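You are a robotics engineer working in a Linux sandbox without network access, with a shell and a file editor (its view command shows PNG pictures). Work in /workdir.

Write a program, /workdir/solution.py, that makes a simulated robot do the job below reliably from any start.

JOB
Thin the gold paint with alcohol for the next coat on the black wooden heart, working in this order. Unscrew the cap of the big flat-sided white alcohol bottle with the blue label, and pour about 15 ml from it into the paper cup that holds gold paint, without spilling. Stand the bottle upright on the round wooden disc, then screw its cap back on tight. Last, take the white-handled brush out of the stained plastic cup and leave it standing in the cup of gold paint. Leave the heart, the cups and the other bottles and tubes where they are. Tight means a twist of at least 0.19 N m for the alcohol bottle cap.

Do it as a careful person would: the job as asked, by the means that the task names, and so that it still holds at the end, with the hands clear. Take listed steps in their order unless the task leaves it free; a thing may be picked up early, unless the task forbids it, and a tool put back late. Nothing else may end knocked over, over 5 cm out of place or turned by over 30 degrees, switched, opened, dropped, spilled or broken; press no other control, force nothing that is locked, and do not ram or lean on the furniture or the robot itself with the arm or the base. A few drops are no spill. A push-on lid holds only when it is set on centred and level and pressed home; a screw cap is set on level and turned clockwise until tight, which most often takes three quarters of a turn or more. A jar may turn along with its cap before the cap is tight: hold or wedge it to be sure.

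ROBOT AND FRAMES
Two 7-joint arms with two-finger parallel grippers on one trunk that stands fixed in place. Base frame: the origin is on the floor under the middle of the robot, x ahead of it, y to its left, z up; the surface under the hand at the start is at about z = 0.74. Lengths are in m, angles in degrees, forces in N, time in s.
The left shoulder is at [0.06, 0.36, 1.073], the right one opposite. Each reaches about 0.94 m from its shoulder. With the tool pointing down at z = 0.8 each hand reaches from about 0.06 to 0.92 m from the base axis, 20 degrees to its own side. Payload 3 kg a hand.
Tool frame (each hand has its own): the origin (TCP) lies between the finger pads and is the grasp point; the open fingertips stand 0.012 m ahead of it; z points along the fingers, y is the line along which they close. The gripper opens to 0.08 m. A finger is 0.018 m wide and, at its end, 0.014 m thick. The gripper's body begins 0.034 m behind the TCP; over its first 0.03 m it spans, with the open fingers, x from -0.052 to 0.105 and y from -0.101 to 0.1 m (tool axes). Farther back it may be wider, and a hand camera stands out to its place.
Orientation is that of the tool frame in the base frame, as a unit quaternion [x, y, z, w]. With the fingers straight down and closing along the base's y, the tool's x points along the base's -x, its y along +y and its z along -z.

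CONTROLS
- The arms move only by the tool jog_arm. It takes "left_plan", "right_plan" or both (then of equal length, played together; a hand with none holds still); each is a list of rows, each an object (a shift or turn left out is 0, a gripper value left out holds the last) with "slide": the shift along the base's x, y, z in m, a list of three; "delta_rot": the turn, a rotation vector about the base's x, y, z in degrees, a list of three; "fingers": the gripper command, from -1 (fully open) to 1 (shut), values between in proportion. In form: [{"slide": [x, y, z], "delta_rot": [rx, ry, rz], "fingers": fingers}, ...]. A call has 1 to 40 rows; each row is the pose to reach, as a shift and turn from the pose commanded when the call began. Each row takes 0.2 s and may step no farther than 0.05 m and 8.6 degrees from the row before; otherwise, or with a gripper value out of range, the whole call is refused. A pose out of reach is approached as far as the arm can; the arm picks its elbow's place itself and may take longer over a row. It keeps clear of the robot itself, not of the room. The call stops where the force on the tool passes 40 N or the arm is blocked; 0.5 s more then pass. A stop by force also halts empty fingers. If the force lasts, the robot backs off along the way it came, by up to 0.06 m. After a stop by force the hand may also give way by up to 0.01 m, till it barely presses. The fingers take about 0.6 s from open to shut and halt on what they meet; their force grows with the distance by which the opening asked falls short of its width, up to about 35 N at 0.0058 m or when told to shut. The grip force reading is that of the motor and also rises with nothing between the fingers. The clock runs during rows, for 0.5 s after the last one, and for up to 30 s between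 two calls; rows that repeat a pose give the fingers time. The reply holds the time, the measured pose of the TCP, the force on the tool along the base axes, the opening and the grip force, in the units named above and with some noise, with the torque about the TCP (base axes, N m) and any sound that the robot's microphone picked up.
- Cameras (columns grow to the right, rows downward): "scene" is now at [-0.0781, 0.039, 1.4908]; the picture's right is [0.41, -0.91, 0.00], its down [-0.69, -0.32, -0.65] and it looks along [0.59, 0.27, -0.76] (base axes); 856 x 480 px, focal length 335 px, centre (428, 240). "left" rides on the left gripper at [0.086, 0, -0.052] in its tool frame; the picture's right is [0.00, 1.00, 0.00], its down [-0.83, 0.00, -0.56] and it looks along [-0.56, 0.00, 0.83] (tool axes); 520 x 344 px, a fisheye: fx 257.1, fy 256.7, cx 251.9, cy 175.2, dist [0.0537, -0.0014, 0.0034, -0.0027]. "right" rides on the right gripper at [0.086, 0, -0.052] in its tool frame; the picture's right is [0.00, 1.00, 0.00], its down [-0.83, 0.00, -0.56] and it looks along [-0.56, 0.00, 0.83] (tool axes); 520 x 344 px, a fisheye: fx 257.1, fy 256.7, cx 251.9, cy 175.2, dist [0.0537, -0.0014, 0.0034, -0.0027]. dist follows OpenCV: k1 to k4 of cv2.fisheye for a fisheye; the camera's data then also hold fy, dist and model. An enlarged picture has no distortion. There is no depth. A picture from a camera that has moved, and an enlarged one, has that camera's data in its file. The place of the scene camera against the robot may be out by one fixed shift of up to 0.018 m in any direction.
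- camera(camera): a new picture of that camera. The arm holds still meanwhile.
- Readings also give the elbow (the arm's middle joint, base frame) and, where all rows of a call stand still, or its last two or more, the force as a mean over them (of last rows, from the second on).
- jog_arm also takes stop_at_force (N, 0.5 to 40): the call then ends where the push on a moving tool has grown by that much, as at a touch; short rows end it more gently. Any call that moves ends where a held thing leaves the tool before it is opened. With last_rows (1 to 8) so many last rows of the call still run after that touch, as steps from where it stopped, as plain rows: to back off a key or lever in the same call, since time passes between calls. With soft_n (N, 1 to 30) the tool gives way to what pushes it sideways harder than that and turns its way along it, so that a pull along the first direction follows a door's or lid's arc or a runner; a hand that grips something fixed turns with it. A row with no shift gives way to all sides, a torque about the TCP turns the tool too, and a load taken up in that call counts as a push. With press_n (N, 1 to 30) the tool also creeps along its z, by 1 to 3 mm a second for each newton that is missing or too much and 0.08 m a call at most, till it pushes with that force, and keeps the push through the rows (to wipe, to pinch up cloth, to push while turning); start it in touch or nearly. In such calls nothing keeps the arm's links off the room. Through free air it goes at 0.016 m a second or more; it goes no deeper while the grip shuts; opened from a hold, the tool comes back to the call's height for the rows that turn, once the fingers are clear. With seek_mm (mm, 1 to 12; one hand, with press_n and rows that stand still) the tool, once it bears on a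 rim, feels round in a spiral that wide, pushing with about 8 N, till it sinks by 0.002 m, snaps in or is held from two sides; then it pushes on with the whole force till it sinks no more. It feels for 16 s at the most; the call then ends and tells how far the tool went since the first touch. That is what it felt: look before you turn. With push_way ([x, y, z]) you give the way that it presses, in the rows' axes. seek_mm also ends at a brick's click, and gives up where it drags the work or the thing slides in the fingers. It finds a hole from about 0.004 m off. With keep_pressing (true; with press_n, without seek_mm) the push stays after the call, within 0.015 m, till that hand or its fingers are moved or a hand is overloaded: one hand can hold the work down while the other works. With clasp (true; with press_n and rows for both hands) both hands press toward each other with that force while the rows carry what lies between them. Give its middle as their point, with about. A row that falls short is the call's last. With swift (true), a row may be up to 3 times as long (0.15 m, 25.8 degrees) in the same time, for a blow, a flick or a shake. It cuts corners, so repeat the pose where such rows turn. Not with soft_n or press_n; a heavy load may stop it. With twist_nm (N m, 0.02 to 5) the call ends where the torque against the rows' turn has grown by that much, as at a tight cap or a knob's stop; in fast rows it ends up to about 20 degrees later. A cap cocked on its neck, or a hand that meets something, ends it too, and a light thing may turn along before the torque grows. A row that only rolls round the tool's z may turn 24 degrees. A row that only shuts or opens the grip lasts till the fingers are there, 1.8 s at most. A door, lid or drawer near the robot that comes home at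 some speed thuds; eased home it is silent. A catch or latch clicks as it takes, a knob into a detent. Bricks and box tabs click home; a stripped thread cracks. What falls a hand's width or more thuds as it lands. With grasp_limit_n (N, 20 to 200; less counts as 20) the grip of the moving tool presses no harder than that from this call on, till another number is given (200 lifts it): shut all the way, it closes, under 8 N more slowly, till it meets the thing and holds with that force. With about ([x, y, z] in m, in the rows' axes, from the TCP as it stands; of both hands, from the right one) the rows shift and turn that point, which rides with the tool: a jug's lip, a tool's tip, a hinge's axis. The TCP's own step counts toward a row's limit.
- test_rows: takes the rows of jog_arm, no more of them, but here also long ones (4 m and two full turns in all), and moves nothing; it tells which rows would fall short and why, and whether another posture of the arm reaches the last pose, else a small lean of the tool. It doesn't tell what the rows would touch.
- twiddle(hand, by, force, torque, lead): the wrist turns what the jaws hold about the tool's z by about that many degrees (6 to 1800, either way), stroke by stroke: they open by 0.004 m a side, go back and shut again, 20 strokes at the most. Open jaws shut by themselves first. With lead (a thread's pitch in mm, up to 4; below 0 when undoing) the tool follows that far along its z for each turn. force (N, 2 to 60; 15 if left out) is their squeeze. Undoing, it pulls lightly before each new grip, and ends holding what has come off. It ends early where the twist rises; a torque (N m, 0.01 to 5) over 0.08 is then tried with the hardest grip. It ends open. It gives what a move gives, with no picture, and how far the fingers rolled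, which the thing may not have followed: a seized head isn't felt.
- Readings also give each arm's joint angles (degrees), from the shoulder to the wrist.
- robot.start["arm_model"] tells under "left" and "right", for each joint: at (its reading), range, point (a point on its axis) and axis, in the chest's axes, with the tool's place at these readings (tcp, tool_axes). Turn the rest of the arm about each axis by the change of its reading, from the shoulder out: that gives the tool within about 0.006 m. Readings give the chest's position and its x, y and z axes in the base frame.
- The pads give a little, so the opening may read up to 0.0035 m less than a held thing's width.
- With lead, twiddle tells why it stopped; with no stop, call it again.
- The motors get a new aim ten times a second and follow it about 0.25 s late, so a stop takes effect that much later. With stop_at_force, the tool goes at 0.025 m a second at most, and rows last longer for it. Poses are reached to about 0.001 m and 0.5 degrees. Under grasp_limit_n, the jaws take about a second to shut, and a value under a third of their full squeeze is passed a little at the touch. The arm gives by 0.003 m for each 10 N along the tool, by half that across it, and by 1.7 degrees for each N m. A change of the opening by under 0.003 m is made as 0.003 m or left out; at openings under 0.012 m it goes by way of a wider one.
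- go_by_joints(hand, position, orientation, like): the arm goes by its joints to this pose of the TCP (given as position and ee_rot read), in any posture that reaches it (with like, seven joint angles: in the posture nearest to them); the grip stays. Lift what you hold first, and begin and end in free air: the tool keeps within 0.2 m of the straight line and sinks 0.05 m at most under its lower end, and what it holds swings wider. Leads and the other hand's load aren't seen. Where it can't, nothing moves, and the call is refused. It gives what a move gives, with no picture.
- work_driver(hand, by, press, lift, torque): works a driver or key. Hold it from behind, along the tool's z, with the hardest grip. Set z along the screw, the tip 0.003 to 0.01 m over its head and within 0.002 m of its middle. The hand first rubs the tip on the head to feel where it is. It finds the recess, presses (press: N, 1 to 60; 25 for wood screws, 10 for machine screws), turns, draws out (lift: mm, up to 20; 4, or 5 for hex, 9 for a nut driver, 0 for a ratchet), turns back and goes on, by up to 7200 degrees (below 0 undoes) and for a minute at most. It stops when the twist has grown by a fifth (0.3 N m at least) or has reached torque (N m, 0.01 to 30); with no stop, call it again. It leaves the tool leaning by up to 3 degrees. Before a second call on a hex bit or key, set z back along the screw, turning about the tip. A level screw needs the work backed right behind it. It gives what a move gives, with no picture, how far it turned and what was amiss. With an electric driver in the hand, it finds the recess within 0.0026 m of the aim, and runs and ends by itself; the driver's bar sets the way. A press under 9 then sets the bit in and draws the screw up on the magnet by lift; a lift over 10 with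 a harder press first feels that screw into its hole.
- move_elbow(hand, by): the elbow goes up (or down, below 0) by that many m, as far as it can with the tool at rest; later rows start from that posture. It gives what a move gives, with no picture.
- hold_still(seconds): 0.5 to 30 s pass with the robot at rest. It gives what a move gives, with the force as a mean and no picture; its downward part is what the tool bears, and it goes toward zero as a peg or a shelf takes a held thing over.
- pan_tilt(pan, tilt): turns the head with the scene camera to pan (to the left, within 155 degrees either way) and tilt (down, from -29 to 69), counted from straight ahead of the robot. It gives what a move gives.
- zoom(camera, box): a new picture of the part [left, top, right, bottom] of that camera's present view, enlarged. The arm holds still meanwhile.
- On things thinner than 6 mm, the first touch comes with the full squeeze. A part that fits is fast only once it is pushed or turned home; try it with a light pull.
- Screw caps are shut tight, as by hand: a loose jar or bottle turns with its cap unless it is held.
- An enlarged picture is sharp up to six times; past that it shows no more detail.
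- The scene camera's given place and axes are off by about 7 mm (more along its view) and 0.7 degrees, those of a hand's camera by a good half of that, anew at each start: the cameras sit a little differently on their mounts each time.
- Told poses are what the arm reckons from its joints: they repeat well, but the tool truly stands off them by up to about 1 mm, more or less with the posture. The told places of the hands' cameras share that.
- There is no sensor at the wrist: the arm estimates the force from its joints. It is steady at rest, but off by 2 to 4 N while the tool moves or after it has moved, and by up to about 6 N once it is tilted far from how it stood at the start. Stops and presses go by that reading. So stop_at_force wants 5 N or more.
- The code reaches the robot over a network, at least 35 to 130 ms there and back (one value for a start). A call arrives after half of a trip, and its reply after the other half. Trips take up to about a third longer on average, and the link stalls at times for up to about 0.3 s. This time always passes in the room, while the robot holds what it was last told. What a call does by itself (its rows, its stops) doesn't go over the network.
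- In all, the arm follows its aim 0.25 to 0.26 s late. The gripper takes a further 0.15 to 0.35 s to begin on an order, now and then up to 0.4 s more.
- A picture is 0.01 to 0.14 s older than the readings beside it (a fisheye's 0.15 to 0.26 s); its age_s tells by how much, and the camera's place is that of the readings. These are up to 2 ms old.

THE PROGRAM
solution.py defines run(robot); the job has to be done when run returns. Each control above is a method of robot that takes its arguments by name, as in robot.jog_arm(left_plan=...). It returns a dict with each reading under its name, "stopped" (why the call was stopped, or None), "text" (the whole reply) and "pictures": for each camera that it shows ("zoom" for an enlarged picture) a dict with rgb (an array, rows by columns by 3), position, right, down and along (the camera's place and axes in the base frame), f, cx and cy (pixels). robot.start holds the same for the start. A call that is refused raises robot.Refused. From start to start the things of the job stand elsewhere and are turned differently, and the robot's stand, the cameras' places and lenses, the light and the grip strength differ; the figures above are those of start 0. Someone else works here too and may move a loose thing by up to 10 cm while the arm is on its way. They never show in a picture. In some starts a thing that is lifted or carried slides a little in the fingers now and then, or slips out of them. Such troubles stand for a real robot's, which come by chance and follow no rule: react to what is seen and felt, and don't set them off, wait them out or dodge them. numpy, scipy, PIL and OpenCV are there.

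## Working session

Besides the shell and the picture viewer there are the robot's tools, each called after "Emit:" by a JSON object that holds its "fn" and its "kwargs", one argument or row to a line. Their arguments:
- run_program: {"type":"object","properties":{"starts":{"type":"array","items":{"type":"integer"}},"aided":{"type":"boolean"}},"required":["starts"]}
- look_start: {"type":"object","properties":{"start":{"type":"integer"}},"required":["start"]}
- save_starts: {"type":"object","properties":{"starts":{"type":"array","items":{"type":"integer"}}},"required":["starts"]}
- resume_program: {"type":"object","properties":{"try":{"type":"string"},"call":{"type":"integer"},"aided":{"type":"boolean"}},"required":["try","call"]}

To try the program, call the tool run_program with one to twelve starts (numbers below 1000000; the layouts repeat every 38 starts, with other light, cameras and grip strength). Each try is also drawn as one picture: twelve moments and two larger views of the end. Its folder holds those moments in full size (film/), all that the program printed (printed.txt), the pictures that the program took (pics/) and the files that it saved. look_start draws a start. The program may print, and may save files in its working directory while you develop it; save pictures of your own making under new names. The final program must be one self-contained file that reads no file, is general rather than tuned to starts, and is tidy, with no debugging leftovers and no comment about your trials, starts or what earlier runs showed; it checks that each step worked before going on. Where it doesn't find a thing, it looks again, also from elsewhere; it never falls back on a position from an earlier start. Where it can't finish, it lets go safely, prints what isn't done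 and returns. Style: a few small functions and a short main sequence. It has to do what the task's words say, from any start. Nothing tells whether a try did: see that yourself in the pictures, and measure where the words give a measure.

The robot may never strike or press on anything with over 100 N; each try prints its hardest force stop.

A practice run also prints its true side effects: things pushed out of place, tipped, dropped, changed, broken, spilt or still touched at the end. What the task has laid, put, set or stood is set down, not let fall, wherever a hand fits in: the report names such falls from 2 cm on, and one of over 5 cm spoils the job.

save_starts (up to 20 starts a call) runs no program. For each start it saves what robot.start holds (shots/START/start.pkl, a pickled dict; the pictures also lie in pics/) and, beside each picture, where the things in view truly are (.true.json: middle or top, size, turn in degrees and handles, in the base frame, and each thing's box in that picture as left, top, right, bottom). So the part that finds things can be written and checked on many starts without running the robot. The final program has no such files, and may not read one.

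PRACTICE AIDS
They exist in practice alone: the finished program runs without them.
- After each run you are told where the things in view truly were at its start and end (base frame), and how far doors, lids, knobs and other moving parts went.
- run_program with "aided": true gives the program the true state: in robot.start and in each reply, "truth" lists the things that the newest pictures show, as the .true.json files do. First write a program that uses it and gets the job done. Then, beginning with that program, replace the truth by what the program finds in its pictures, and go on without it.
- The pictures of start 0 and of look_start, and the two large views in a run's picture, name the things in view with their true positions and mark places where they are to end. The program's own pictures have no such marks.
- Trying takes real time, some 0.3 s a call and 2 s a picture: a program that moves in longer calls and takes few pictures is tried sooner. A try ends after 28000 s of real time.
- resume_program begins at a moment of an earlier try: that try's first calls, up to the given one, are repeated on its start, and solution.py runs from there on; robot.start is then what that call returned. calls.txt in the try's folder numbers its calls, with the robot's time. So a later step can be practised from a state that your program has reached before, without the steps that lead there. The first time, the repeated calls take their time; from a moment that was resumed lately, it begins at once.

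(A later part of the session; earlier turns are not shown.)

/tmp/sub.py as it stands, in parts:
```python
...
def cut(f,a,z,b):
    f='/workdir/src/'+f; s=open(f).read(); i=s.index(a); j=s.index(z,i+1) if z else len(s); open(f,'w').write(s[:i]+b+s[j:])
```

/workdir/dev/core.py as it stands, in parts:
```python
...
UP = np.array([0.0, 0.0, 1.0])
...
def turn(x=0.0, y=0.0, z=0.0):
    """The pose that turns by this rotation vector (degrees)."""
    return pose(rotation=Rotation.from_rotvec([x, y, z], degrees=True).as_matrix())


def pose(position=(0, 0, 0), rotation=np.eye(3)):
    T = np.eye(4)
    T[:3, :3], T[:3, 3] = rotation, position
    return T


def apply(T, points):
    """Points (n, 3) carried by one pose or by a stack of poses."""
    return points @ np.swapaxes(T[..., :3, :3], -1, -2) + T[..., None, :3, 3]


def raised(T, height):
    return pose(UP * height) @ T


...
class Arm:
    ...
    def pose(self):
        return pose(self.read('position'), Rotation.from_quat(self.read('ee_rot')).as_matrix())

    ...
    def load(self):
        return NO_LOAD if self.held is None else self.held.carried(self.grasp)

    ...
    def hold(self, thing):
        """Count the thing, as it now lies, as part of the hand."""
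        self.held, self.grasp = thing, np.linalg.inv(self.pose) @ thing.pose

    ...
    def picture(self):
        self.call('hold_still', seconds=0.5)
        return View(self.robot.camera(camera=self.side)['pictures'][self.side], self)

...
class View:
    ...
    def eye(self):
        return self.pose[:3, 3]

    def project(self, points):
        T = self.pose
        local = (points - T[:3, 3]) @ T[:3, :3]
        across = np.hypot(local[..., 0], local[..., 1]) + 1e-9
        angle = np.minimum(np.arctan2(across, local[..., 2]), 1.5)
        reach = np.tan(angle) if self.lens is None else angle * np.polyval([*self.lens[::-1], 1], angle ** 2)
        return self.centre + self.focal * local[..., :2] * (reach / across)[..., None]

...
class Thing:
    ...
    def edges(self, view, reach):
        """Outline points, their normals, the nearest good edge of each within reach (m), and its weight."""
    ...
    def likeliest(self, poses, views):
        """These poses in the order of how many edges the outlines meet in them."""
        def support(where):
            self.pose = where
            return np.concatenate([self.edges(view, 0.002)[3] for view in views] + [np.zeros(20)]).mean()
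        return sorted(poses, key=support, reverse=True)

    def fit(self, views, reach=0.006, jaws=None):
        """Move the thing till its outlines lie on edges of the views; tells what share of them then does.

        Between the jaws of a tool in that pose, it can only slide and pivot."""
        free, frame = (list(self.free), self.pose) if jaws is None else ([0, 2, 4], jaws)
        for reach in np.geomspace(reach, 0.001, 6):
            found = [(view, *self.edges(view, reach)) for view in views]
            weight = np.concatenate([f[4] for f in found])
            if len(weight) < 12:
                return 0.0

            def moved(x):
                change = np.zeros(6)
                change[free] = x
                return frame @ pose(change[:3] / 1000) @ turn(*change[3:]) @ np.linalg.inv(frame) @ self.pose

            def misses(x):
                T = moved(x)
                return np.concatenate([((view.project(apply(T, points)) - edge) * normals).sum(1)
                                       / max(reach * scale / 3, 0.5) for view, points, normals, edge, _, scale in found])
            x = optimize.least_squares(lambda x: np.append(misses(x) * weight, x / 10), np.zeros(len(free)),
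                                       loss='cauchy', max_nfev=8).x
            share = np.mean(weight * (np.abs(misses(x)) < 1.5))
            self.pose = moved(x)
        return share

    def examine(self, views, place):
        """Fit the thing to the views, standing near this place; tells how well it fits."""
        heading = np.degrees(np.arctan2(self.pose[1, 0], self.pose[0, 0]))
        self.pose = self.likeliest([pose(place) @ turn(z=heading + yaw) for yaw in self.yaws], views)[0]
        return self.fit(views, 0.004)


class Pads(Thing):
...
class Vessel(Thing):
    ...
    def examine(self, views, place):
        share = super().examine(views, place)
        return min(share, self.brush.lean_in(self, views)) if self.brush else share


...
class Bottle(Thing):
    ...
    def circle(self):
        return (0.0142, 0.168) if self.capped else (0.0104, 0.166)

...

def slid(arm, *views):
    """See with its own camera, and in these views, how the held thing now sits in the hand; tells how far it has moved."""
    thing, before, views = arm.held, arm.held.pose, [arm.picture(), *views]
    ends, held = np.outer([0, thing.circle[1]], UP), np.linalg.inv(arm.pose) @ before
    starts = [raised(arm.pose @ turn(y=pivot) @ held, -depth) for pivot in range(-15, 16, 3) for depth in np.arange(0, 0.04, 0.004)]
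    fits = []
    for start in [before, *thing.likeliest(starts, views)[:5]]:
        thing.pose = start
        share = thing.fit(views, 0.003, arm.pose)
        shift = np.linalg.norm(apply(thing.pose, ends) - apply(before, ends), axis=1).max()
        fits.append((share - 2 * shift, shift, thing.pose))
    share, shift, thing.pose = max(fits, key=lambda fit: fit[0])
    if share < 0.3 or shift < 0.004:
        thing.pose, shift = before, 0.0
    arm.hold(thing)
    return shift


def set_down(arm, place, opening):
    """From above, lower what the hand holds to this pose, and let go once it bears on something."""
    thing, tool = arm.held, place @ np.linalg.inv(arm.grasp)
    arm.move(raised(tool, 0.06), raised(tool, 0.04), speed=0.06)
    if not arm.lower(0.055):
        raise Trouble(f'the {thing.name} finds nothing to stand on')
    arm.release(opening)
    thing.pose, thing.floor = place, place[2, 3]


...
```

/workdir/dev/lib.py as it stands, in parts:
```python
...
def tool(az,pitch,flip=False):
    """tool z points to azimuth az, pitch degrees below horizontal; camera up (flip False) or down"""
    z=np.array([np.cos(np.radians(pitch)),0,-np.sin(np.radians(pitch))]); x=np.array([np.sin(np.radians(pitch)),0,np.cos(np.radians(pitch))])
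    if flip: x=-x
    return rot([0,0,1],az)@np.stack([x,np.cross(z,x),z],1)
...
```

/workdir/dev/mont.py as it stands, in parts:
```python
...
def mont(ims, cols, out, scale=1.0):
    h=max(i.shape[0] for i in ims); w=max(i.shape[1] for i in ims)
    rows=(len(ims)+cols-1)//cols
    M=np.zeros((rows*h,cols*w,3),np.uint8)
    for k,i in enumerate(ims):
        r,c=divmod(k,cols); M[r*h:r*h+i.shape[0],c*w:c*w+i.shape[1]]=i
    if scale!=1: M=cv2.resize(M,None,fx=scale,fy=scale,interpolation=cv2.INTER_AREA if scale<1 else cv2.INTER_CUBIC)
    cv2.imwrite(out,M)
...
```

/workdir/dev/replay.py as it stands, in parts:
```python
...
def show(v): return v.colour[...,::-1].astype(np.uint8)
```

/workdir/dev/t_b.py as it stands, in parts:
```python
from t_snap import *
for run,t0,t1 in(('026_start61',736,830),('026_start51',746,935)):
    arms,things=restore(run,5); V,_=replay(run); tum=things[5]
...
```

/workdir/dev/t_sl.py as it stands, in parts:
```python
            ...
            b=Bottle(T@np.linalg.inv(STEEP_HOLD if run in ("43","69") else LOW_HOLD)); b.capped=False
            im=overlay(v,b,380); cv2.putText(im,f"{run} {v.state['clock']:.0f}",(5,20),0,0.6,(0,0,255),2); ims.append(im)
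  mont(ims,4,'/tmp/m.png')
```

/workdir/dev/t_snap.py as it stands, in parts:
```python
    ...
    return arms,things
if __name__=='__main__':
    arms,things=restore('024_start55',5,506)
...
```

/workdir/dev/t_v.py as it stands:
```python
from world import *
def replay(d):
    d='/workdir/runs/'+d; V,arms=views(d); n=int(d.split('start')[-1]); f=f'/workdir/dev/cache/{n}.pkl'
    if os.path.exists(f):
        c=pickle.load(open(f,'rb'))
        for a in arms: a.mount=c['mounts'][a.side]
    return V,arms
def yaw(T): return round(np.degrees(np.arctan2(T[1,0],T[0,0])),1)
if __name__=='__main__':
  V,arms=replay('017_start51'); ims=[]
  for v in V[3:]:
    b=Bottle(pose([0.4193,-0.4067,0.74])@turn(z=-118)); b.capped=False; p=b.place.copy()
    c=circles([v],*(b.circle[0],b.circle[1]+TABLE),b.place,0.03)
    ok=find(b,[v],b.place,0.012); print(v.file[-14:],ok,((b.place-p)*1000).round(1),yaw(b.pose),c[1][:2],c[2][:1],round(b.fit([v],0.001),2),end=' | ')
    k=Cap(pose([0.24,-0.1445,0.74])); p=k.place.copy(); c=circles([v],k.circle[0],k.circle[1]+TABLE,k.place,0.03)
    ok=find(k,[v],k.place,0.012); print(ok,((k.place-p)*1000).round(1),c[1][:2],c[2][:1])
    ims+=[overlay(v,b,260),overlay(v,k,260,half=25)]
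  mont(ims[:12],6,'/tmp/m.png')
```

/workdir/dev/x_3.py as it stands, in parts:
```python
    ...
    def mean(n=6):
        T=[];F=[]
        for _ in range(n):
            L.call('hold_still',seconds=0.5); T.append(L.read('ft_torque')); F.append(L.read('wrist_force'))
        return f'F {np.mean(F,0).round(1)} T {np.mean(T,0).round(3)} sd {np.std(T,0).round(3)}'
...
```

Emit:
{"fn": "resume_program", "kwargs": {
  "try": "026_start46",
  "call": 259
}}

```text
start 46: the program ran to its end; ended at 590 s after 11 calls; force stops 0; side effects: alcohol bottle tipped; spilled 15 ml or g; alcohol bottle is still touched; something was spilt; picture: runs/030_start46/film.png
truly, at the start (base frame, m): alcohol bottle middle [0.955, 0.423, 0.823], turned -8.0 degrees; gold paint cup middle [0.672, 0.002, 0.768], turned -7.0 degrees; round blank middle [0.361, 0.009, 0.743], turned -131.0 degrees; art brush middle [0.77, 0.393, 0.814], turned -136.0 degrees; texture paste tube middle [0.63, 0.332, 0.837], turned -146.0 degrees; red paint tube middle [0.611, 0.271, 0.83], turned -142.0 degrees; tube cap middle [0.63, 0.332, 0.754], turned -146.0 degrees; tube cap middle [0.611, 0.271, 0.751], turned -142.0 degrees; gold paint flip lid middle [0.768, -0.015, 0.836], turned to -0.0 degrees (shut 0.0, open 150.0); tote lid middle [0.304, 0.655, 0.886], turned -50.0 degrees; pearl paint flip lid middle [0.746, 0.042, 0.836], turned to -0.0 degrees (shut 0.0, open 150.0); gold paint cap middle [0.768, -0.015, 0.824], turned 44.0 degrees; pearl paint cap middle [0.746, 0.042, 0.824], turned 40.0 degrees; silver stir stick middle [0.727, 0.308, 0.791], turned 132.0 degrees; silver paint cup middle [0.714, 0.297, 0.768], turned 31.0 degrees; red stir stick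 middle [0.659, 0.158, 0.791], turned 25.0 degrees
truly, at the end (base frame, m): alcohol bottle middle [0.701, -0.154, 0.883], turned 101.0 degrees; gold paint cup middle [0.672, 0.002, 0.768], turned -7.0 degrees; round blank middle [0.361, 0.009, 0.743], turned -131.0 degrees; art brush middle [0.77, 0.393, 0.814], turned -136.0 degrees; pearl paint flip lid middle [0.746, 0.042, 0.836], turned to -0.0 degrees (shut 0.0, open 150.0); red stir stick middle [0.659, 0.158, 0.791], turned 25.0 degrees; pearl paint cap middle [0.746, 0.042, 0.824], turned 40.0 degrees; red paint cup middle [0.653, 0.175, 0.768], turned 39.0 degrees; gold paint flip lid middle [0.768, -0.015, 0.836], turned to -0.0 degrees (shut 0.0, open 150.0); gold paint cap middle [0.768, -0.015, 0.824], turned 44.0 degrees; pearl paint bottle middle [0.746, 0.042, 0.784], turned 40.0 degrees; red paint tube middle [0.611, 0.271, 0.83], turned -142.0 degrees; silver stir stick middle [0.727, 0.308, 0.791], turned 132.0 degrees; gold paint bottle middle [0.768, -0.015, 0.784], turned 44.0 degrees; silver paint cup middle [0.714, 0.297, 0.768], turned 31.0 degrees; texture paste tube middle [0.63, 0.332, 0.837], turned -146.0 degrees
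truly, parts that move: gold paint flip lid turns from 0 (shut) to 150 (open) degrees: -0 at the start, -0 to -0 on the way, -0 at the end; pearl paint flip lid turns from 0 (shut) to 150 (open) degrees: -0 at the start, -0 to -0 on the way, -0 at the end; box lid turns from 0 (shut) to 170 (open) degrees: -0 at the start, -0 to -0 on the way, -0 at the end
0.0011000000000000176 259 /workdir/runs/026_start46/log.jsonl 546.1 546.1
0.13 0.16 0.34 0.28 portions 4 to 596.4
```

Emit:
{"fn": "resume_program", "kwargs": {
  "try": "026_start51",
  "call": 223
}}

```text
start 51: the program ran to its end; ended at 505 s after 13 calls; force stops 0; side effects: alcohol bottle tipped; spilled 14 ml or g; alcohol bottle is still touched; something was spilt; picture: runs/031_start51/film.png
truly, at the start (base frame, m): alcohol bottle middle [0.93, 0.114, 0.823], turned 92.0 degrees; gold paint cup middle [0.499, 0.133, 0.768], turned 99.0 degrees; round blank middle [0.35, -0.15, 0.743], turned -14.0 degrees; art brush middle [0.822, 0.133, 0.814], turned 179.0 degrees; gold paint flip lid middle [0.532, -0.154, 0.836], turned to -0.0 degrees (shut 0.0, open 150.0); pearl paint flip lid middle [0.557, -0.098, 0.836], turned to -0.0 degrees (shut 0.0, open 150.0); gold paint cap middle [0.532, -0.154, 0.824], turned -1.0 degrees; pearl paint cap middle [0.557, -0.098, 0.824], turned -5.0 degrees; gold paint bottle middle [0.532, -0.154, 0.784], turned -1.0 degrees; pearl paint bottle middle [0.557, -0.098, 0.784], turned -5.0 degrees; red paint tube middle [0.623, 0.16, 0.83], turned 173.0 degrees; texture paste tube middle [0.68, 0.189, 0.837], turned 169.0 degrees; red stir stick middle [0.577, 0.046, 0.791], turned -20.0 degrees; portion cup middle [0.694, -0.17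, 0.766], turned 161.0 degrees; tube cap middle [0.623, 0.16, 0.751], turned 173.0 degrees; red paint cup middle [0.585, 0.061, 0.768], turned -6.0 degrees
truly, at the end (base frame, m): alcohol bottle middle [0.394, 0.018, 0.893], turned -65.0 degrees; gold paint cup middle [0.499, 0.133, 0.768], turned 99.0 degrees; round blank middle [0.35, -0.15, 0.743], turned -14.0 degrees; art brush middle [0.822, 0.133, 0.814], turned 179.0 degrees; alcohol bottle cap middle [0.324, 0.037, 0.747], turned -131.0 degrees; red paint tube middle [0.623, 0.16, 0.83], turned 173.0 degrees; texture paste tube middle [0.68, 0.189, 0.837], turned 169.0 degrees; pearl paint flip lid middle [0.557, -0.098, 0.836], turned to -0.0 degrees (shut 0.0, open 150.0); pearl paint cap middle [0.557, -0.098, 0.824], turned -5.0 degrees; red stir stick middle [0.577, 0.046, 0.791], turned -20.0 degrees; gold paint flip lid middle [0.532, -0.154, 0.836], turned to -0.0 degrees (shut 0.0, open 150.0); gold paint cap middle [0.532, -0.154, 0.824], turned -1.0 degrees; pearl paint bottle middle [0.557, -0.098, 0.784], turned -5.0 degrees; tube cap middle [0.623, 0.16, 0.751], turned 173.0 degrees; red paint cup middle [0.585, 0.061, 0.768], turned -6.0 degrees; gold paint bottle middle [0.532, -0.154, 0.784], turned -1.0 degrees
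truly, parts that move: gold paint flip lid turns from 0 (shut) to 150 (open) degrees: -0 at the start, -0 to -0 on the way, -0 at the end; pearl paint flip lid turns from 0 (shut) to 150 (open) degrees: -0 at the start, -0 to -0 on the way, -0 at the end; box lid turns from 0 (shut) to 170 (open) degrees: -0 at the start, -0 to -0 on the way, -0 at the end
0.001199999999999958 223 /workdir/runs/026_start51/log.jsonl 452.9 452.9
0.11 0.26 0.28 0.22 0.22 portions 5 to 512.9
```

```bash
cd /workdir; cat > dev/t_c.py <<'E'
from t_v import *
V,arms=replay('026_start61'); ims=[]
for v in V:
    if v.lens is None and 418<v.state['clock']<470 and v.arm.side=='right':
        im=show(v); im=cv2.resize(im,(390,390)); cv2.putText(im,f"{v.state['clock']:.0f}",(5,20),0,0.7,(0,0,255),2); ims.append(im)
mont(ims[:12],4,'/tmp/m.png')
E
/tmp/py t_c.py
```

```text
(no output)
```

View /tmp/m.png

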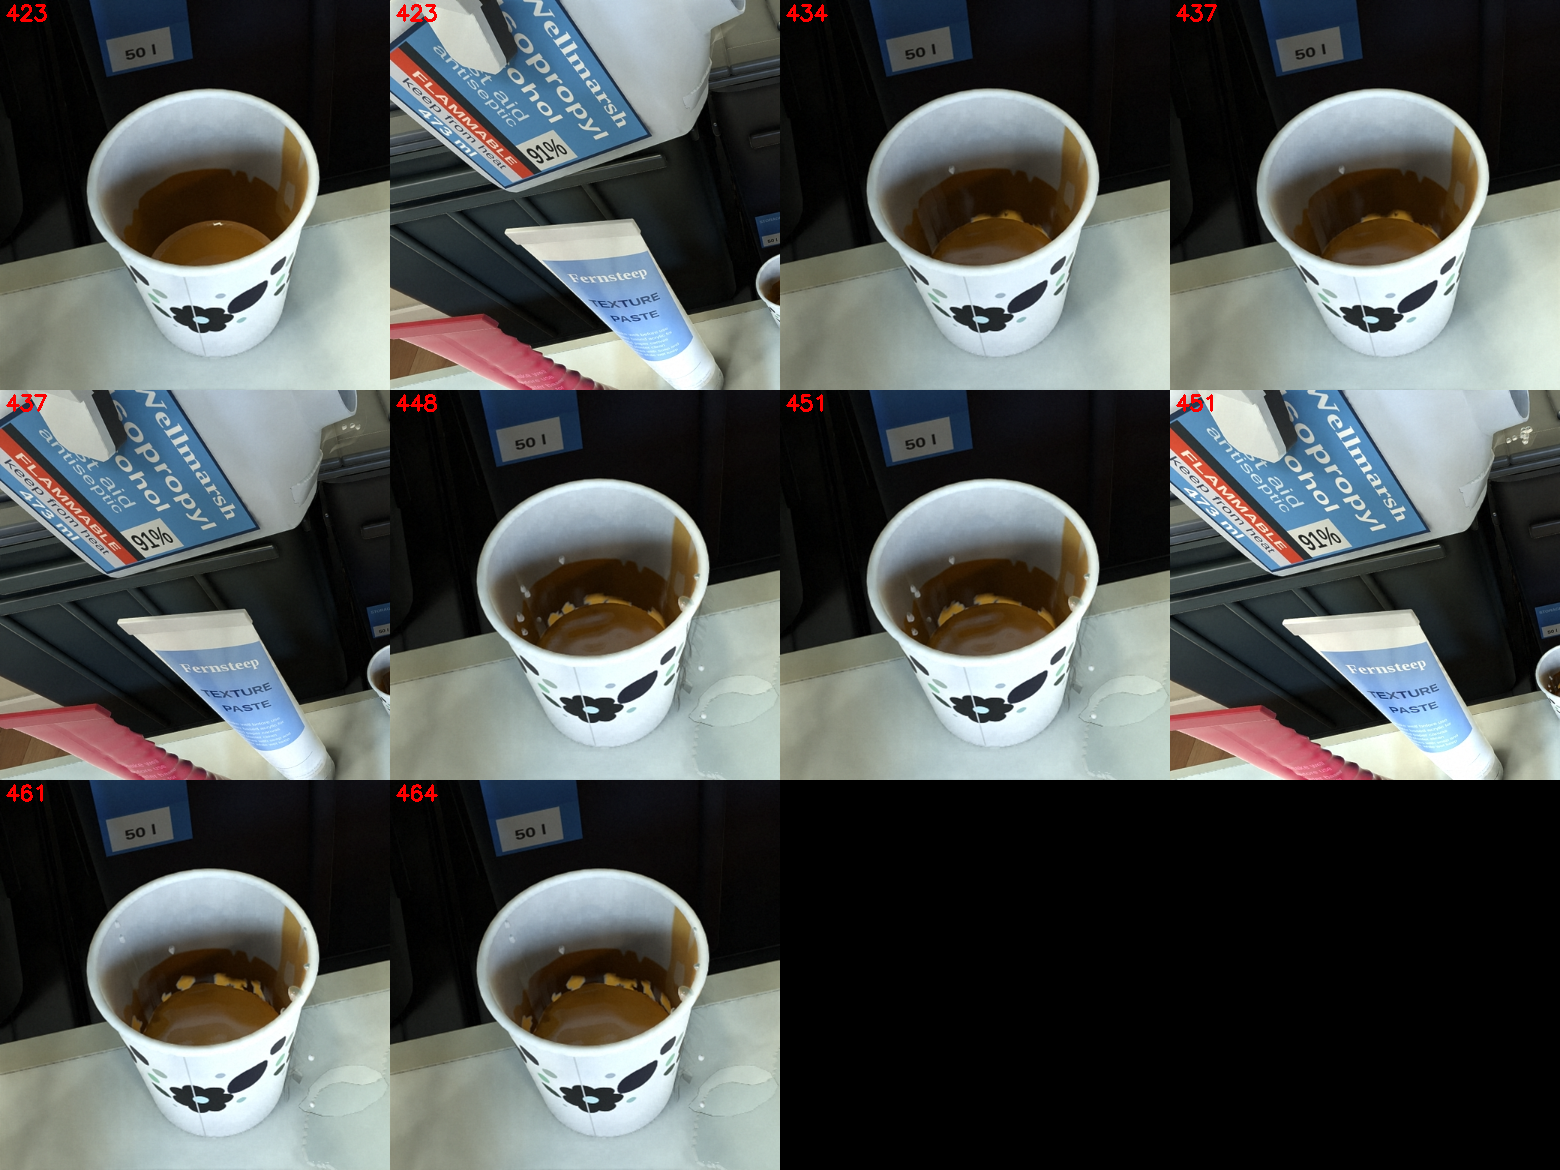

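```bash
cd /workdir; cat /tmp/sub.py; cat > /tmp/e.py <<'E'
import sys; sys.path.insert(0,'/tmp')
from sub import *
cut('28_things.py','    def fit(self, views','    def examine(self, views, place):\n        """Fit','''    def fit(self, views, reach=0.006, jaws=None):
        """Move the thing till its outlines lie on edges of the views; tells what share of them then does.

        What the views hardly show stays as it was. Between the jaws of a tool in that pose, it can only slide and pivot."""
        free, frame = (list(self.free), self.pose) if jaws is None else ([0, 2, 4], jaws)
        start, x = self.pose, np.zeros(len(free))

        def moved(x):
            change = np.zeros(6)
            change[free] = x
            return frame @ pose(change[:3] / 1000) @ turn(*change[3:]) @ np.linalg.inv(frame) @ start

        def misses(x):
            T, out = moved(x), []
            for view, points, normals, edge, weight, scale in found:
                off = ((view.project(apply(T, points)) - edge) * normals).sum(1)
                out.append(np.column_stack([off, 0.1 * scale * apply(T - start, points)]) / max(reach * scale / 3, 0.5))
            return np.vstack(out)

        for reach in np.geomspace(reach, 0.001, 6):
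            found = [(view, *self.edges(view, reach)) for view in views]
            weight = np.concatenate([each[4] for each in found])
            if len(weight) < 12:
                return 0.0
            for _ in range(3):
                now = misses(x)
                trust = weight[:, None] / np.hypot(1, now[:, :1])
                slopes = np.stack([(trust * (misses(x + step) - now)).ravel() for step in np.eye(len(x))], 1)
                x = x - np.linalg.lstsq(slopes, (trust * now).ravel(), rcond=None)[0]
            self.pose = moved(x)
        return np.mean(weight * (np.abs(misses(x)[:, 0]) < 1.5))

''')
cut('40_handling.py','def slid(','def set_down','''def slid(arm, *views):
    """See with its own camera, and in these views, how the held thing now sits in the hand; tells how far it has moved."""
    thing, before, views = arm.held, arm.held.pose, [arm.picture(), *views]
    starts = [raised(arm.pose @ turn(y=pivot) @ arm.grasp, -depth) for pivot in range(-15, 16, 3) for depth in np.arange(0, 0.064, 0.004)]
    fits = []
    for start in [before, *thing.likeliest(starts, views)[:5]]:
        thing.pose = start
        fits.append((thing.fit(views, 0.003, arm.pose) + MARGIN * (start is before), thing.pose))
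    after = max(fits, key=lambda fit: fit[0])[1]
    shift = np.linalg.norm(apply(after - before, np.outer([0, thing.circle[1]], UP)), axis=1).max()
    thing.pose = after if shift > 0.004 else before
    arm.hold(thing)
    return shift if shift > 0.004 else 0.0


''')
E
python3 /tmp/e.py; echo "MARGIN=0.08" > /tmp/m.py; dev/build.sh; cat > dev/t_sl2.py <<'E'
from t_snap import *
import core
Z={'alcohol bottle':0.083,'cap':0.0075,'brush':0.08}; C={'alcohol bottle':Bottle,'cap':Cap,'brush':Brush}
def cases(run):
    V,arms=replay(run)
    for s in pickle.load(open(f'/workdir/runs/{run}/slids.pkl','rb')):
        i=max(k for k,v in enumerate(V) if v.arm.side==s['side'] and v.lens is not None and abs(v.state['clock']-s['clock'])<0.15)
        th=C[s['name']](s['before'].copy()); th.capped=False
        yield s,th,V[i],V[i-s['n']:i]
class A:
    def __init__(a,th,own): a.held=th; a.pose=own.tool; a.grasp=np.linalg.inv(a.pose)@th.pose; a.picture=lambda:own; a.hold=lambda t:0
def err(T,s): t=s['truth']; return np.linalg.norm(T[:3]@[0,0,Z[s['name']],1]-t['centre'])*1000,np.degrees(np.arccos(T[2,2].clip(-1,1)))-t['tilt']
if __name__=='__main__':
  core.MARGIN=0.08; rng=np.random.default_rng(1)
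  for run in sys.argv[1:]:
    print(run)
    for k,(s,th,own,vs) in enumerate(cases(run)):
        if s['name'][0]=='a' and s['n']==1 and k%4: continue
        e0=err(th.pose,s); r=slid(A(th,own),*vs); e1=err(th.pose,s); out=f"{s['name'][:5]} n{s['n']} t={s['clock']:.0f} prior {e0[0]:.0f},{e0[1]:.1f} -> {r*1000:.0f}: {e1[0]:.0f},{e1[1]:.1f} |"
        for d,p in((0.005,0),(0.012,4),(0.003,-8),(0.03,2)):
            th.pose=own.tool@turn(y=-p)@np.linalg.inv(own.tool)@raised(s['before'],d); r=slid(A(th,own),*vs); e1=err(th.pose,s); out+=f"  {r*1000:.0f}: {e1[0]:.0f},{e1[1]:.1f}"
        print(out,flush=True)
E
cd dev; export OMP_NUM_THREADS=1; (timeout 550 /tmp/py t_sl2.py 026_start43 026_start46 026_start51 > /tmp/a.txt 2>&1 &  timeout 550 /tmp/py t_sl2.py 026_start55 026_start61 026_start47 > /tmp/b.txt 2>&1; wait); cat /tmp/a.txt /tmp/b.txt
```

```text
def sub(f,a,b):
    f='/workdir/src/'+f; s=open(f).read(); assert s.count(a)==1,(f,a,s.count(a)); open(f,'w').write(s.replace(a,b))
def cut(f,a,z,b):
    f='/workdir/src/'+f; s=open(f).read(); i=s.index(a); j=s.index(z,i+1) if z else len(s); open(f,'w').write(s[:i]+b+s[j:])
1675 solution.py
026_start43
alcoh n2 t=292 prior 53,0.3 -> 52: 8,5.2 |  57: 7,5.3  62: 8,4.1  55: 7,5.2  0: 83,2.1
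026_start46
alcoh n2 t=392 prior 1,0.1 -> 0: 1,0.1 |  5: 1,0.3  15: 0,0.3  11: 0,0.2  31: 1,0.4
alcoh n2 t=420 prior 1,0.1 -> 0: 1,0.1 |  5: 1,0.9  19: 4,1.0  0: 1,8.0  0: 31,2.0
alcoh n1 t=457 prior 1,-0.2 -> 0: 1,-0.2 |  8: 2,-0.8  19: 2,-0.8  17: 2,-0.9  34: 2,-0.7
alcoh n1 t=504 prior 1,0.8 -> 0: 1,0.8 |  8: 2,0.3  19: 2,0.1  17: 2,0.3  34: 2,0.4
alcoh n1 t=547 prior 2,2.4 -> 5: 2,-0.3 |  11: 3,-0.6  16: 2,-0.1  20: 2,-0.2  33: 2,-0.4
alcoh n2 t=633 prior 2,0.3 -> 0: 2,0.3 |  5: 1,0.3  15: 1,0.3  13: 1,0.3  31: 1,0.4
cap n1 t=722 prior 1,0.4 -> 0: 1,0.4 |  5: 1,1.2  12: 1,1.3  0: 3,8.3  32: 4,2.1
cap n1 t=846 prior 1,0.4 -> 0: 1,0.4 |  6: 1,0.2  13: 1,0.2  5: 1,0.3  32: 2,0.5
brush n2 t=1049 prior 7,1.1 -> 0: 7,1.1 |  5: 5,1.3  14: 4,1.3  23: 2,1.2  4: 33,1.0
026_start51
alcoh n2 t=310 prior 0,0.1 -> 0: 0,0.1 |  8: 4,0.5  18: 4,0.4  15: 4,0.5  33: 3,0.2
alcoh n2 t=336 prior 1,-0.8 -> 0: 1,-0.8 |  6: 1,0.3  16: 1,-0.1  13: 1,-0.9  31: 1,-0.2
alcoh n1 t=377 prior 1,-0.0 -> 0: 1,-0.0 |  7: 2,-0.4  19: 2,-0.3  15: 2,0.1  33: 2,-1.0
alcoh n1 t=421 prior 1,0.4 -> 0: 1,0.4 |  7: 2,0.2  17: 3,0.3  17: 2,-0.1  31: 4,1.2
alcoh n1 t=465 prior 1,-0.3 -> 0: 1,-0.3 |  7: 2,-0.5  17: 2,-0.5  16: 2,-0.5  33: 3,-1.6
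alcoh n2 t=542 prior 0,-0.8 -> 0: 0,-0.8 |  0: 5,-0.8  14: 2,-0.5  13: 1,-0.5  30: 1,-0.4
cap n1 t=631 prior 1,0.2 -> 0: 1,0.2 |  5: 1,0.3  12: 2,0.3  0: 3,8.1  29: 2,0.4
brush n2 t=931 prior 3,0.9 -> 11: 13,0.5 |  0: 2,0.9  8: 2,0.8  22: 11,0.5  26: 2,0.7
026_start55
alcoh n2 t=284 prior 1,0.2 -> 0: 1,0.2 |  5: 3,2.8  14: 4,0.8  15: 5,0.5  36: 6,0.7
alcoh n2 t=312 prior 3,0.2 -> 0: 3,0.2 |  6: 3,0.2  16: 3,0.2  13: 3,0.2  32: 3,0.2
alcoh n1 t=350 prior 2,-0.0 -> 6: 3,-1.7 |  8: 3,-0.5  18: 3,-1.4  17: 2,-0.9  35: 4,-0.6
alcoh n1 t=397 prior 3,-1.5 -> 0: 3,-1.5 |  4: 2,-0.8  19: 4,-1.2  14: 3,-1.2  32: 2,-1.2
alcoh n1 t=440 prior 1,0.7 -> 0: 1,0.7 |  4: 2,1.5  17: 1,0.5  16: 1,0.1  32: 1,-0.5
alcoh n1 t=494 prior 1,0.1 -> 0: 1,0.1 |  8: 2,-1.1  16: 1,-0.6  15: 1,-0.6  34: 2,-0.5
alcoh n2 t=536 prior 1,0.3 -> 0: 1,0.3 |  0: 5,0.3  7: 15,0.6  12: 1,0.2  30: 2,0.4
cap n1 t=610 prior 1,0.3 -> 0: 1,0.3 |  5: 1,3.3  12: 1,0.5  5: 1,3.5  31: 2,0.4
cap n1 t=699 prior 2,0.2 -> 0: 2,0.2 |  0: 6,0.2  0: 12,4.0  0: 4,8.0  32: 4,12.2
cap n1 t=761 prior 1,0.2 -> 0: 1,0.2 |  5: 1,4.2  12: 1,4.3  5: 0,4.8  29: 2,3.4
brush n2 t=998 prior 6,0.8 -> 6: 3,1.9 |  5: 4,-0.5  16: 4,0.8  19: 2,-0.4  27: 3,0.6
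026_start61
alcoh n2 t=248 prior 1,0.2 -> 0: 1,0.2 |  5: 1,0.2  14: 1,0.1  12: 1,0.1  31: 1,0.2
alcoh n2 t=278 prior 1,0.3 -> 0: 1,0.3 |  0: 5,0.3  15: 1,0.3  12: 1,0.4  30: 1,0.4
alcoh n1 t=315 prior 4,-0.6 -> 0: 4,-0.6 |  5: 2,-1.8  19: 4,0.3  14: 4,-0.2  33: 4,-0.8
alcoh n1 t=359 prior 4,-0.7 -> 0: 4,-0.7 |  0: 2,-0.7  16: 3,-1.6  15: 4,-0.8  26: 2,-1.6
alcoh n1 t=403 prior 3,-0.5 -> 0: 3,-0.5 |  6: 2,-2.0  0: 9,-4.5  15: 3,-1.0  30: 2,1.4
alcoh n1 t=452 prior 3,-0.2 -> 0: 3,-0.2 |  0: 3,-0.2  16: 2,-1.3  15: 2,-1.1  0: 28,-2.2
alcoh n2 t=504 prior 3,0.3 -> 0: 3,0.3 |  4: 2,1.0  14: 2,1.3  14: 3,1.4  30: 2,1.0
cap n1 t=593 prior 1,-0.4 -> 0: 1,-0.4 |  5: 1,-0.3  12: 1,-0.4  0: 3,7.6  29: 1,-0.7
026_start47
alcoh n2 t=357 prior 1,0.1 -> 0: 1,0.1 |  7: 2,0.3  16: 2,0.2  12: 2,0.2  32: 2,0.2
alcoh n2 t=411 prior 0,0.1 -> 0: 0,0.1 |  6: 1,0.2  16: 1,0.3  12: 1,0.3  32: 1,0.2
alcoh n2 t=440 prior 2,0.1 -> 0: 2,0.1 |  5: 1,0.9  16: 1,0.8  8: 1,3.5  33: 1,3.4
alcoh n1 t=466 prior 2,1.0 -> 0: 2,1.0 |  0: 4,1.0  15: 1,0.0  16: 1,-0.5  31: 1,-0.4
alcoh n1 t=510 prior 2,0.7 -> 0: 2,0.7 |  5: 1,-0.1  15: 1,-0.4  17: 2,-1.0  31: 1,-0.6
alcoh n1 t=554 prior 2,0.6 -> 0: 2,0.6 |  5: 1,-0.3  14: 1,-0.4  18: 1,-1.2  31: 1,-0.6
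alcoh n2 t=630 prior 2,-0.8 -> 0: 2,-0.8 |  7: 1,0.3  15: 1,0.3  15: 1,0.3  32: 1,0.3
cap n1 t=701 prior 1,0.3 -> 0: 1,0.3 |  5: 1,1.4  12: 1,1.4  4: 1,1.4  31: 2,1.6
```

```bash
cd /workdir; cat > dev/t_sl3.py <<'E'
from t_sl2 import *
def probe(th,own,vs,s):
    arm=A(th,own); before=th.pose; views=[own,*vs]
    starts = [raised(arm.pose @ turn(y=pivot) @ arm.grasp, -depth) for pivot in range(-15, 16, 3) for depth in np.arange(0, 0.064, 0.004)]
    F=[]
    for start in [before,*th.likeliest(starts,views)[:5]]:
        th.pose=start; sh=th.fit(views,0.003,arm.pose); F.append((sh,*err(th.pose,s)))
    b=max(F[1:]); return f"[{F[0][0]:.2f} {F[0][1]:.0f},{F[0][2]:.0f} | {b[0]-F[0][0]:+.2f} {b[1]:.0f},{b[2]:.0f}]"
for run in sys.argv[1:]:
    for k,(s,th,own,vs) in enumerate(cases(run)):
        if s['name'][0]=='a' and s['n']==1 and k%4: continue
        out=f"{run[-2:]} {s['name'][:5]} n{s['n']} t={s['clock']:.0f} "+probe(th,own,vs,s)
        for d,p in((0.012,0),(0.003,-8),(0.03,2)):
            th.pose=own.tool@turn(y=-p)@np.linalg.inv(own.tool)@raised(s['before'],d); out+=' '+probe(th,own,vs,s)
        print(out,flush=True)
E
cd dev; export OMP_NUM_THREADS=1; (timeout 550 /tmp/py t_sl3.py 026_start43 026_start46 026_start51 > /tmp/a.txt 2>&1 &  timeout 550 /tmp/py t_sl3.py 026_start55 026_start61 026_start47 > /tmp/b.txt 2>&1; wait); cat /tmp/a.txt /tmp/b.txt | sort -k2,3
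```

```text
46 alcoh n1 t=457 [0.49 2,-1 | +0.06 2,-1] [0.17 12,-2 | +0.36 2,-1] [0.23 1,5 | +0.29 2,-1] [0.22 30,-3 | +0.30 2,-1]
46 alcoh n1 t=504 [0.48 1,1 | +0.03 2,0] [0.18 11,-1 | +0.34 2,0] [0.27 3,7 | +0.26 2,0] [0.14 31,-1 | +0.39 2,0]
46 alcoh n1 t=547 [0.47 1,0 | +0.09 2,-0] [0.23 11,3 | +0.31 3,-1] [0.25 4,10 | +0.27 2,-0] [0.18 29,-0 | +0.35 2,-0]
47 alcoh n1 t=466 [0.56 1,0 | +0.00 1,0] [0.18 11,1 | +0.38 1,0] [0.25 3,8 | +0.35 1,-1] [0.15 29,-1 | +0.40 1,-0]
47 alcoh n1 t=510 [0.60 1,-0 | +0.00 1,-0] [0.23 10,1 | +0.37 1,-0] [0.21 4,7 | +0.45 2,-1] [0.15 29,-2 | +0.53 1,-1]
47 alcoh n1 t=554 [0.45 1,-0 | +0.18 1,-0] [0.21 11,1 | +0.42 1,-0] [0.22 5,8 | +0.38 1,-1] [0.19 29,-1 | +0.48 1,-1]
51 alcoh n1 t=377 [0.53 1,0 | +0.05 2,-0] [0.24 12,-0 | +0.34 2,-0] [0.24 2,6 | +0.37 2,0] [0.18 30,-2 | +0.27 2,-1]
51 alcoh n1 t=421 [0.60 3,0 | +0.00 3,0] [0.23 13,1 | +0.37 3,0] [0.22 3,7 | +0.34 2,-0] [0.21 31,-1 | +0.32 4,1]
51 alcoh n1 t=465 [0.65 2,-0 | +0.00 2,-0] [0.22 15,1 | +0.44 2,-0] [0.25 3,5 | +0.27 2,-1] [0.23 32,-2 | +0.34 3,-2]
55 alcoh n1 t=350 [0.29 3,0 | +0.29 3,-2] [0.20 13,0 | +0.36 3,-1] [0.31 4,6 | +0.28 2,-1] [0.20 31,-2 | +0.41 4,-1]
55 alcoh n1 t=397 [0.58 4,-1 | +0.00 4,-1] [0.22 10,-2 | +0.36 4,-1] [0.33 5,6 | +0.27 3,-1] [0.20 28,-3 | +0.28 2,-1]
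55 alcoh n1 t=440 [0.57 1,1 | +0.00 1,1] [0.24 13,1 | +0.33 1,1] [0.36 4,7 | +0.32 1,0] [0.20 29,-1 | +0.47 1,-0]
55 alcoh n1 t=494 [0.48 1,-0 | +0.01 1,-1] [0.25 14,0 | +0.25 1,-1] [0.27 4,6 | +0.54 1,-1] [0.19 30,-1 | +0.40 2,-0]
61 alcoh n1 t=315 [0.70 4,-0 | +0.00 4,-0] [0.39 8,-2 | +0.20 4,1] [0.52 2,7 | +0.11 4,-0] [0.42 29,-3 | +0.26 4,-1]
61 alcoh n1 t=359 [0.56 3,-1 | +0.00 3,-1] [0.52 7,-0 | -0.01 4,-1] [0.35 4,7 | +0.25 4,-1] [0.37 27,-3 | +0.17 2,-2]
61 alcoh n1 t=403 [0.62 3,-1 | +0.00 3,-1] [0.44 8,-1 | +0.15 2,-2] [0.39 4,7 | +0.21 3,-1] [0.34 25,-0 | +0.24 2,1]
61 alcoh n1 t=452 [0.56 3,0 | +0.00 3,0] [0.50 10,-0 | +0.01 10,-6] [0.39 4,7 | +0.18 2,-1] [0.45 28,-3 | +0.03 3,3]
43 alcoh n2 t=292 [0.23 52,0 | +0.17 8,5] [0.25 65,1 | +0.11 8,4] [0.26 50,7 | +0.14 7,5] [0.20 85,1 | +0.06 44,1]
46 alcoh n2 t=392 [0.65 0,0 | +0.00 0,0] [0.40 12,1 | +0.25 0,0] [0.35 1,7 | +0.29 0,0] [0.28 31,1 | +0.38 1,0]
46 alcoh n2 t=420 [0.42 2,0 | +0.05 4,1] [0.36 12,0 | +0.08 2,1] [0.41 1,7 | +0.02 1,3] [0.39 32,1 | +0.04 1,1]
46 alcoh n2 t=633 [0.78 1,0 | +0.00 1,0] [0.62 14,0 | +0.17 1,0] [0.40 2,4 | +0.39 1,0] [0.54 30,1 | +0.24 1,0]
47 alcoh n2 t=357 [0.62 2,0 | +0.02 2,0] [0.21 12,1 | +0.42 2,0] [0.19 2,6 | +0.45 2,0] [0.18 31,2 | +0.45 2,0]
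47 alcoh n2 t=411 [0.63 1,0 | +0.01 1,0] [0.33 11,0 | +0.30 1,0] [0.27 1,7 | +0.36 1,0] [0.25 31,2 | +0.36 1,0]
47 alcoh n2 t=440 [0.56 1,1 | +0.00 1,1] [0.39 11,0 | +0.17 1,1] [0.38 1,6 | +0.16 1,3] [0.38 30,1 | +0.18 1,3]
47 alcoh n2 t=630 [0.49 2,-1 | +0.17 1,0] [0.35 13,-1 | +0.31 1,0] [0.30 3,6 | +0.37 1,0] [0.50 31,0 | +0.15 1,0]
51 alcoh n2 t=310 [0.51 3,0 | +0.05 4,0] [0.33 12,0 | +0.23 4,0] [0.27 1,7 | +0.28 4,1] [0.22 32,1 | +0.32 3,0]
51 alcoh n2 t=336 [0.51 1,-1 | +0.00 1,-1] [0.34 12,-1 | +0.17 1,-1] [0.35 1,6 | +0.14 1,-1] [0.38 31,1 | +0.12 1,-0]
51 alcoh n2 t=542 [0.52 1,-0 | +0.01 1,-1] [0.42 13,-0 | +0.14 2,-1] [0.28 0,3 | +0.27 1,-1] [0.45 31,-0 | +0.10 1,-0]
55 alcoh n2 t=284 [0.41 1,0 | +0.00 1,0] [0.33 11,1 | +0.10 5,3] [0.33 3,7 | +0.13 5,0] [0.26 31,2 | +0.21 6,1]
55 alcoh n2 t=312 [0.57 3,0 | +0.00 3,0] [0.35 11,0 | +0.22 3,0] [0.36 3,8 | +0.22 3,0] [0.34 29,2 | +0.24 3,0]
55 alcoh n2 t=536 [0.76 1,0 | +0.00 1,0] [0.66 12,0 | +0.11 1,0] [0.57 1,1 | +0.21 1,0] [0.66 29,1 | +0.10 2,0]
61 alcoh n2 t=248 [0.70 1,0 | +0.00 1,0] [0.37 12,0 | +0.33 1,0] [0.26 1,8 | +0.46 1,0] [0.24 29,1 | +0.47 1,0]
61 alcoh n2 t=278 [0.72 1,0 | +0.02 1,0] [0.62 12,0 | +0.12 1,0] [0.39 1,6 | +0.33 1,0] [0.58 31,2 | +0.17 1,0]
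61 alcoh n2 t=504 [0.57 2,1 | +0.05 2,1] [0.30 11,0 | +0.32 2,1] [0.29 5,7 | +0.33 3,1] [0.37 30,2 | +0.26 2,1]
46 brush n2 t=1049 [0.43 7,0 | +0.04 4,1] [0.40 15,2 | +0.06 4,1] [0.12 16,-3 | +0.37 2,1] [0.41 33,1 | +0.07 2,1]
51 brush n2 t=931 [0.54 2,-0 | +0.15 13,1] [0.52 7,1 | +0.04 2,1] [0.41 4,8 | +0.27 11,1] [0.41 24,-2 | +0.18 2,1]
55 brush n2 t=998 [0.34 3,2 | +0.06 4,1] [0.31 8,1 | +0.07 4,1] [0.24 3,6 | +0.22 2,-0] [0.32 26,-2 | +0.12 3,1]
46 cap n1 t=722 [0.60 1,1 | +0.00 1,1] [0.27 11,5 | +0.32 1,1] [0.50 2,4 | +0.07 2,2] [0.40 29,4 | +0.22 4,2]
46 cap n1 t=846 [0.86 1,0 | +0.00 1,0] [0.45 12,1 | +0.41 1,0] [0.55 3,9 | +0.30 1,0] [0.41 31,13 | +0.37 2,0]
47 cap n1 t=701 [0.95 1,1 | +0.00 1,2] [0.46 10,10 | +0.48 1,1] [0.43 3,14 | +0.51 1,1] [0.32 31,11 | +0.58 2,2]
51 cap n1 t=631 [0.72 1,0 | +0.04 2,1] [0.46 12,4 | +0.31 2,0] [0.57 2,5 | +0.19 2,0] [0.36 31,11 | +0.33 2,0]
55 cap n1 t=610 [0.84 1,2 | +0.02 1,4] [0.37 11,1 | +0.49 1,0] [0.76 2,8 | +0.10 1,4] [0.31 29,2 | +0.52 2,0]
55 cap n1 t=699 [0.42 2,3 | +0.01 3,4] [0.37 11,2 | +0.17 3,14] [0.51 4,14 | -0.02 3,4] [0.37 29,0 | +0.11 4,12]
55 cap n1 t=761 [0.87 0,4 | +0.02 0,5] [0.36 12,5 | +0.52 1,4] [0.65 4,11 | +0.20 0,5] [0.28 31,0 | +0.55 2,3]
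61 cap n1 t=593 [0.85 1,-1 | +0.01 1,-1] [0.51 12,1 | +0.38 1,-0] [0.56 2,8 | +0.29 2,-0] [0.48 30,7 | +0.38 1,-1]
```

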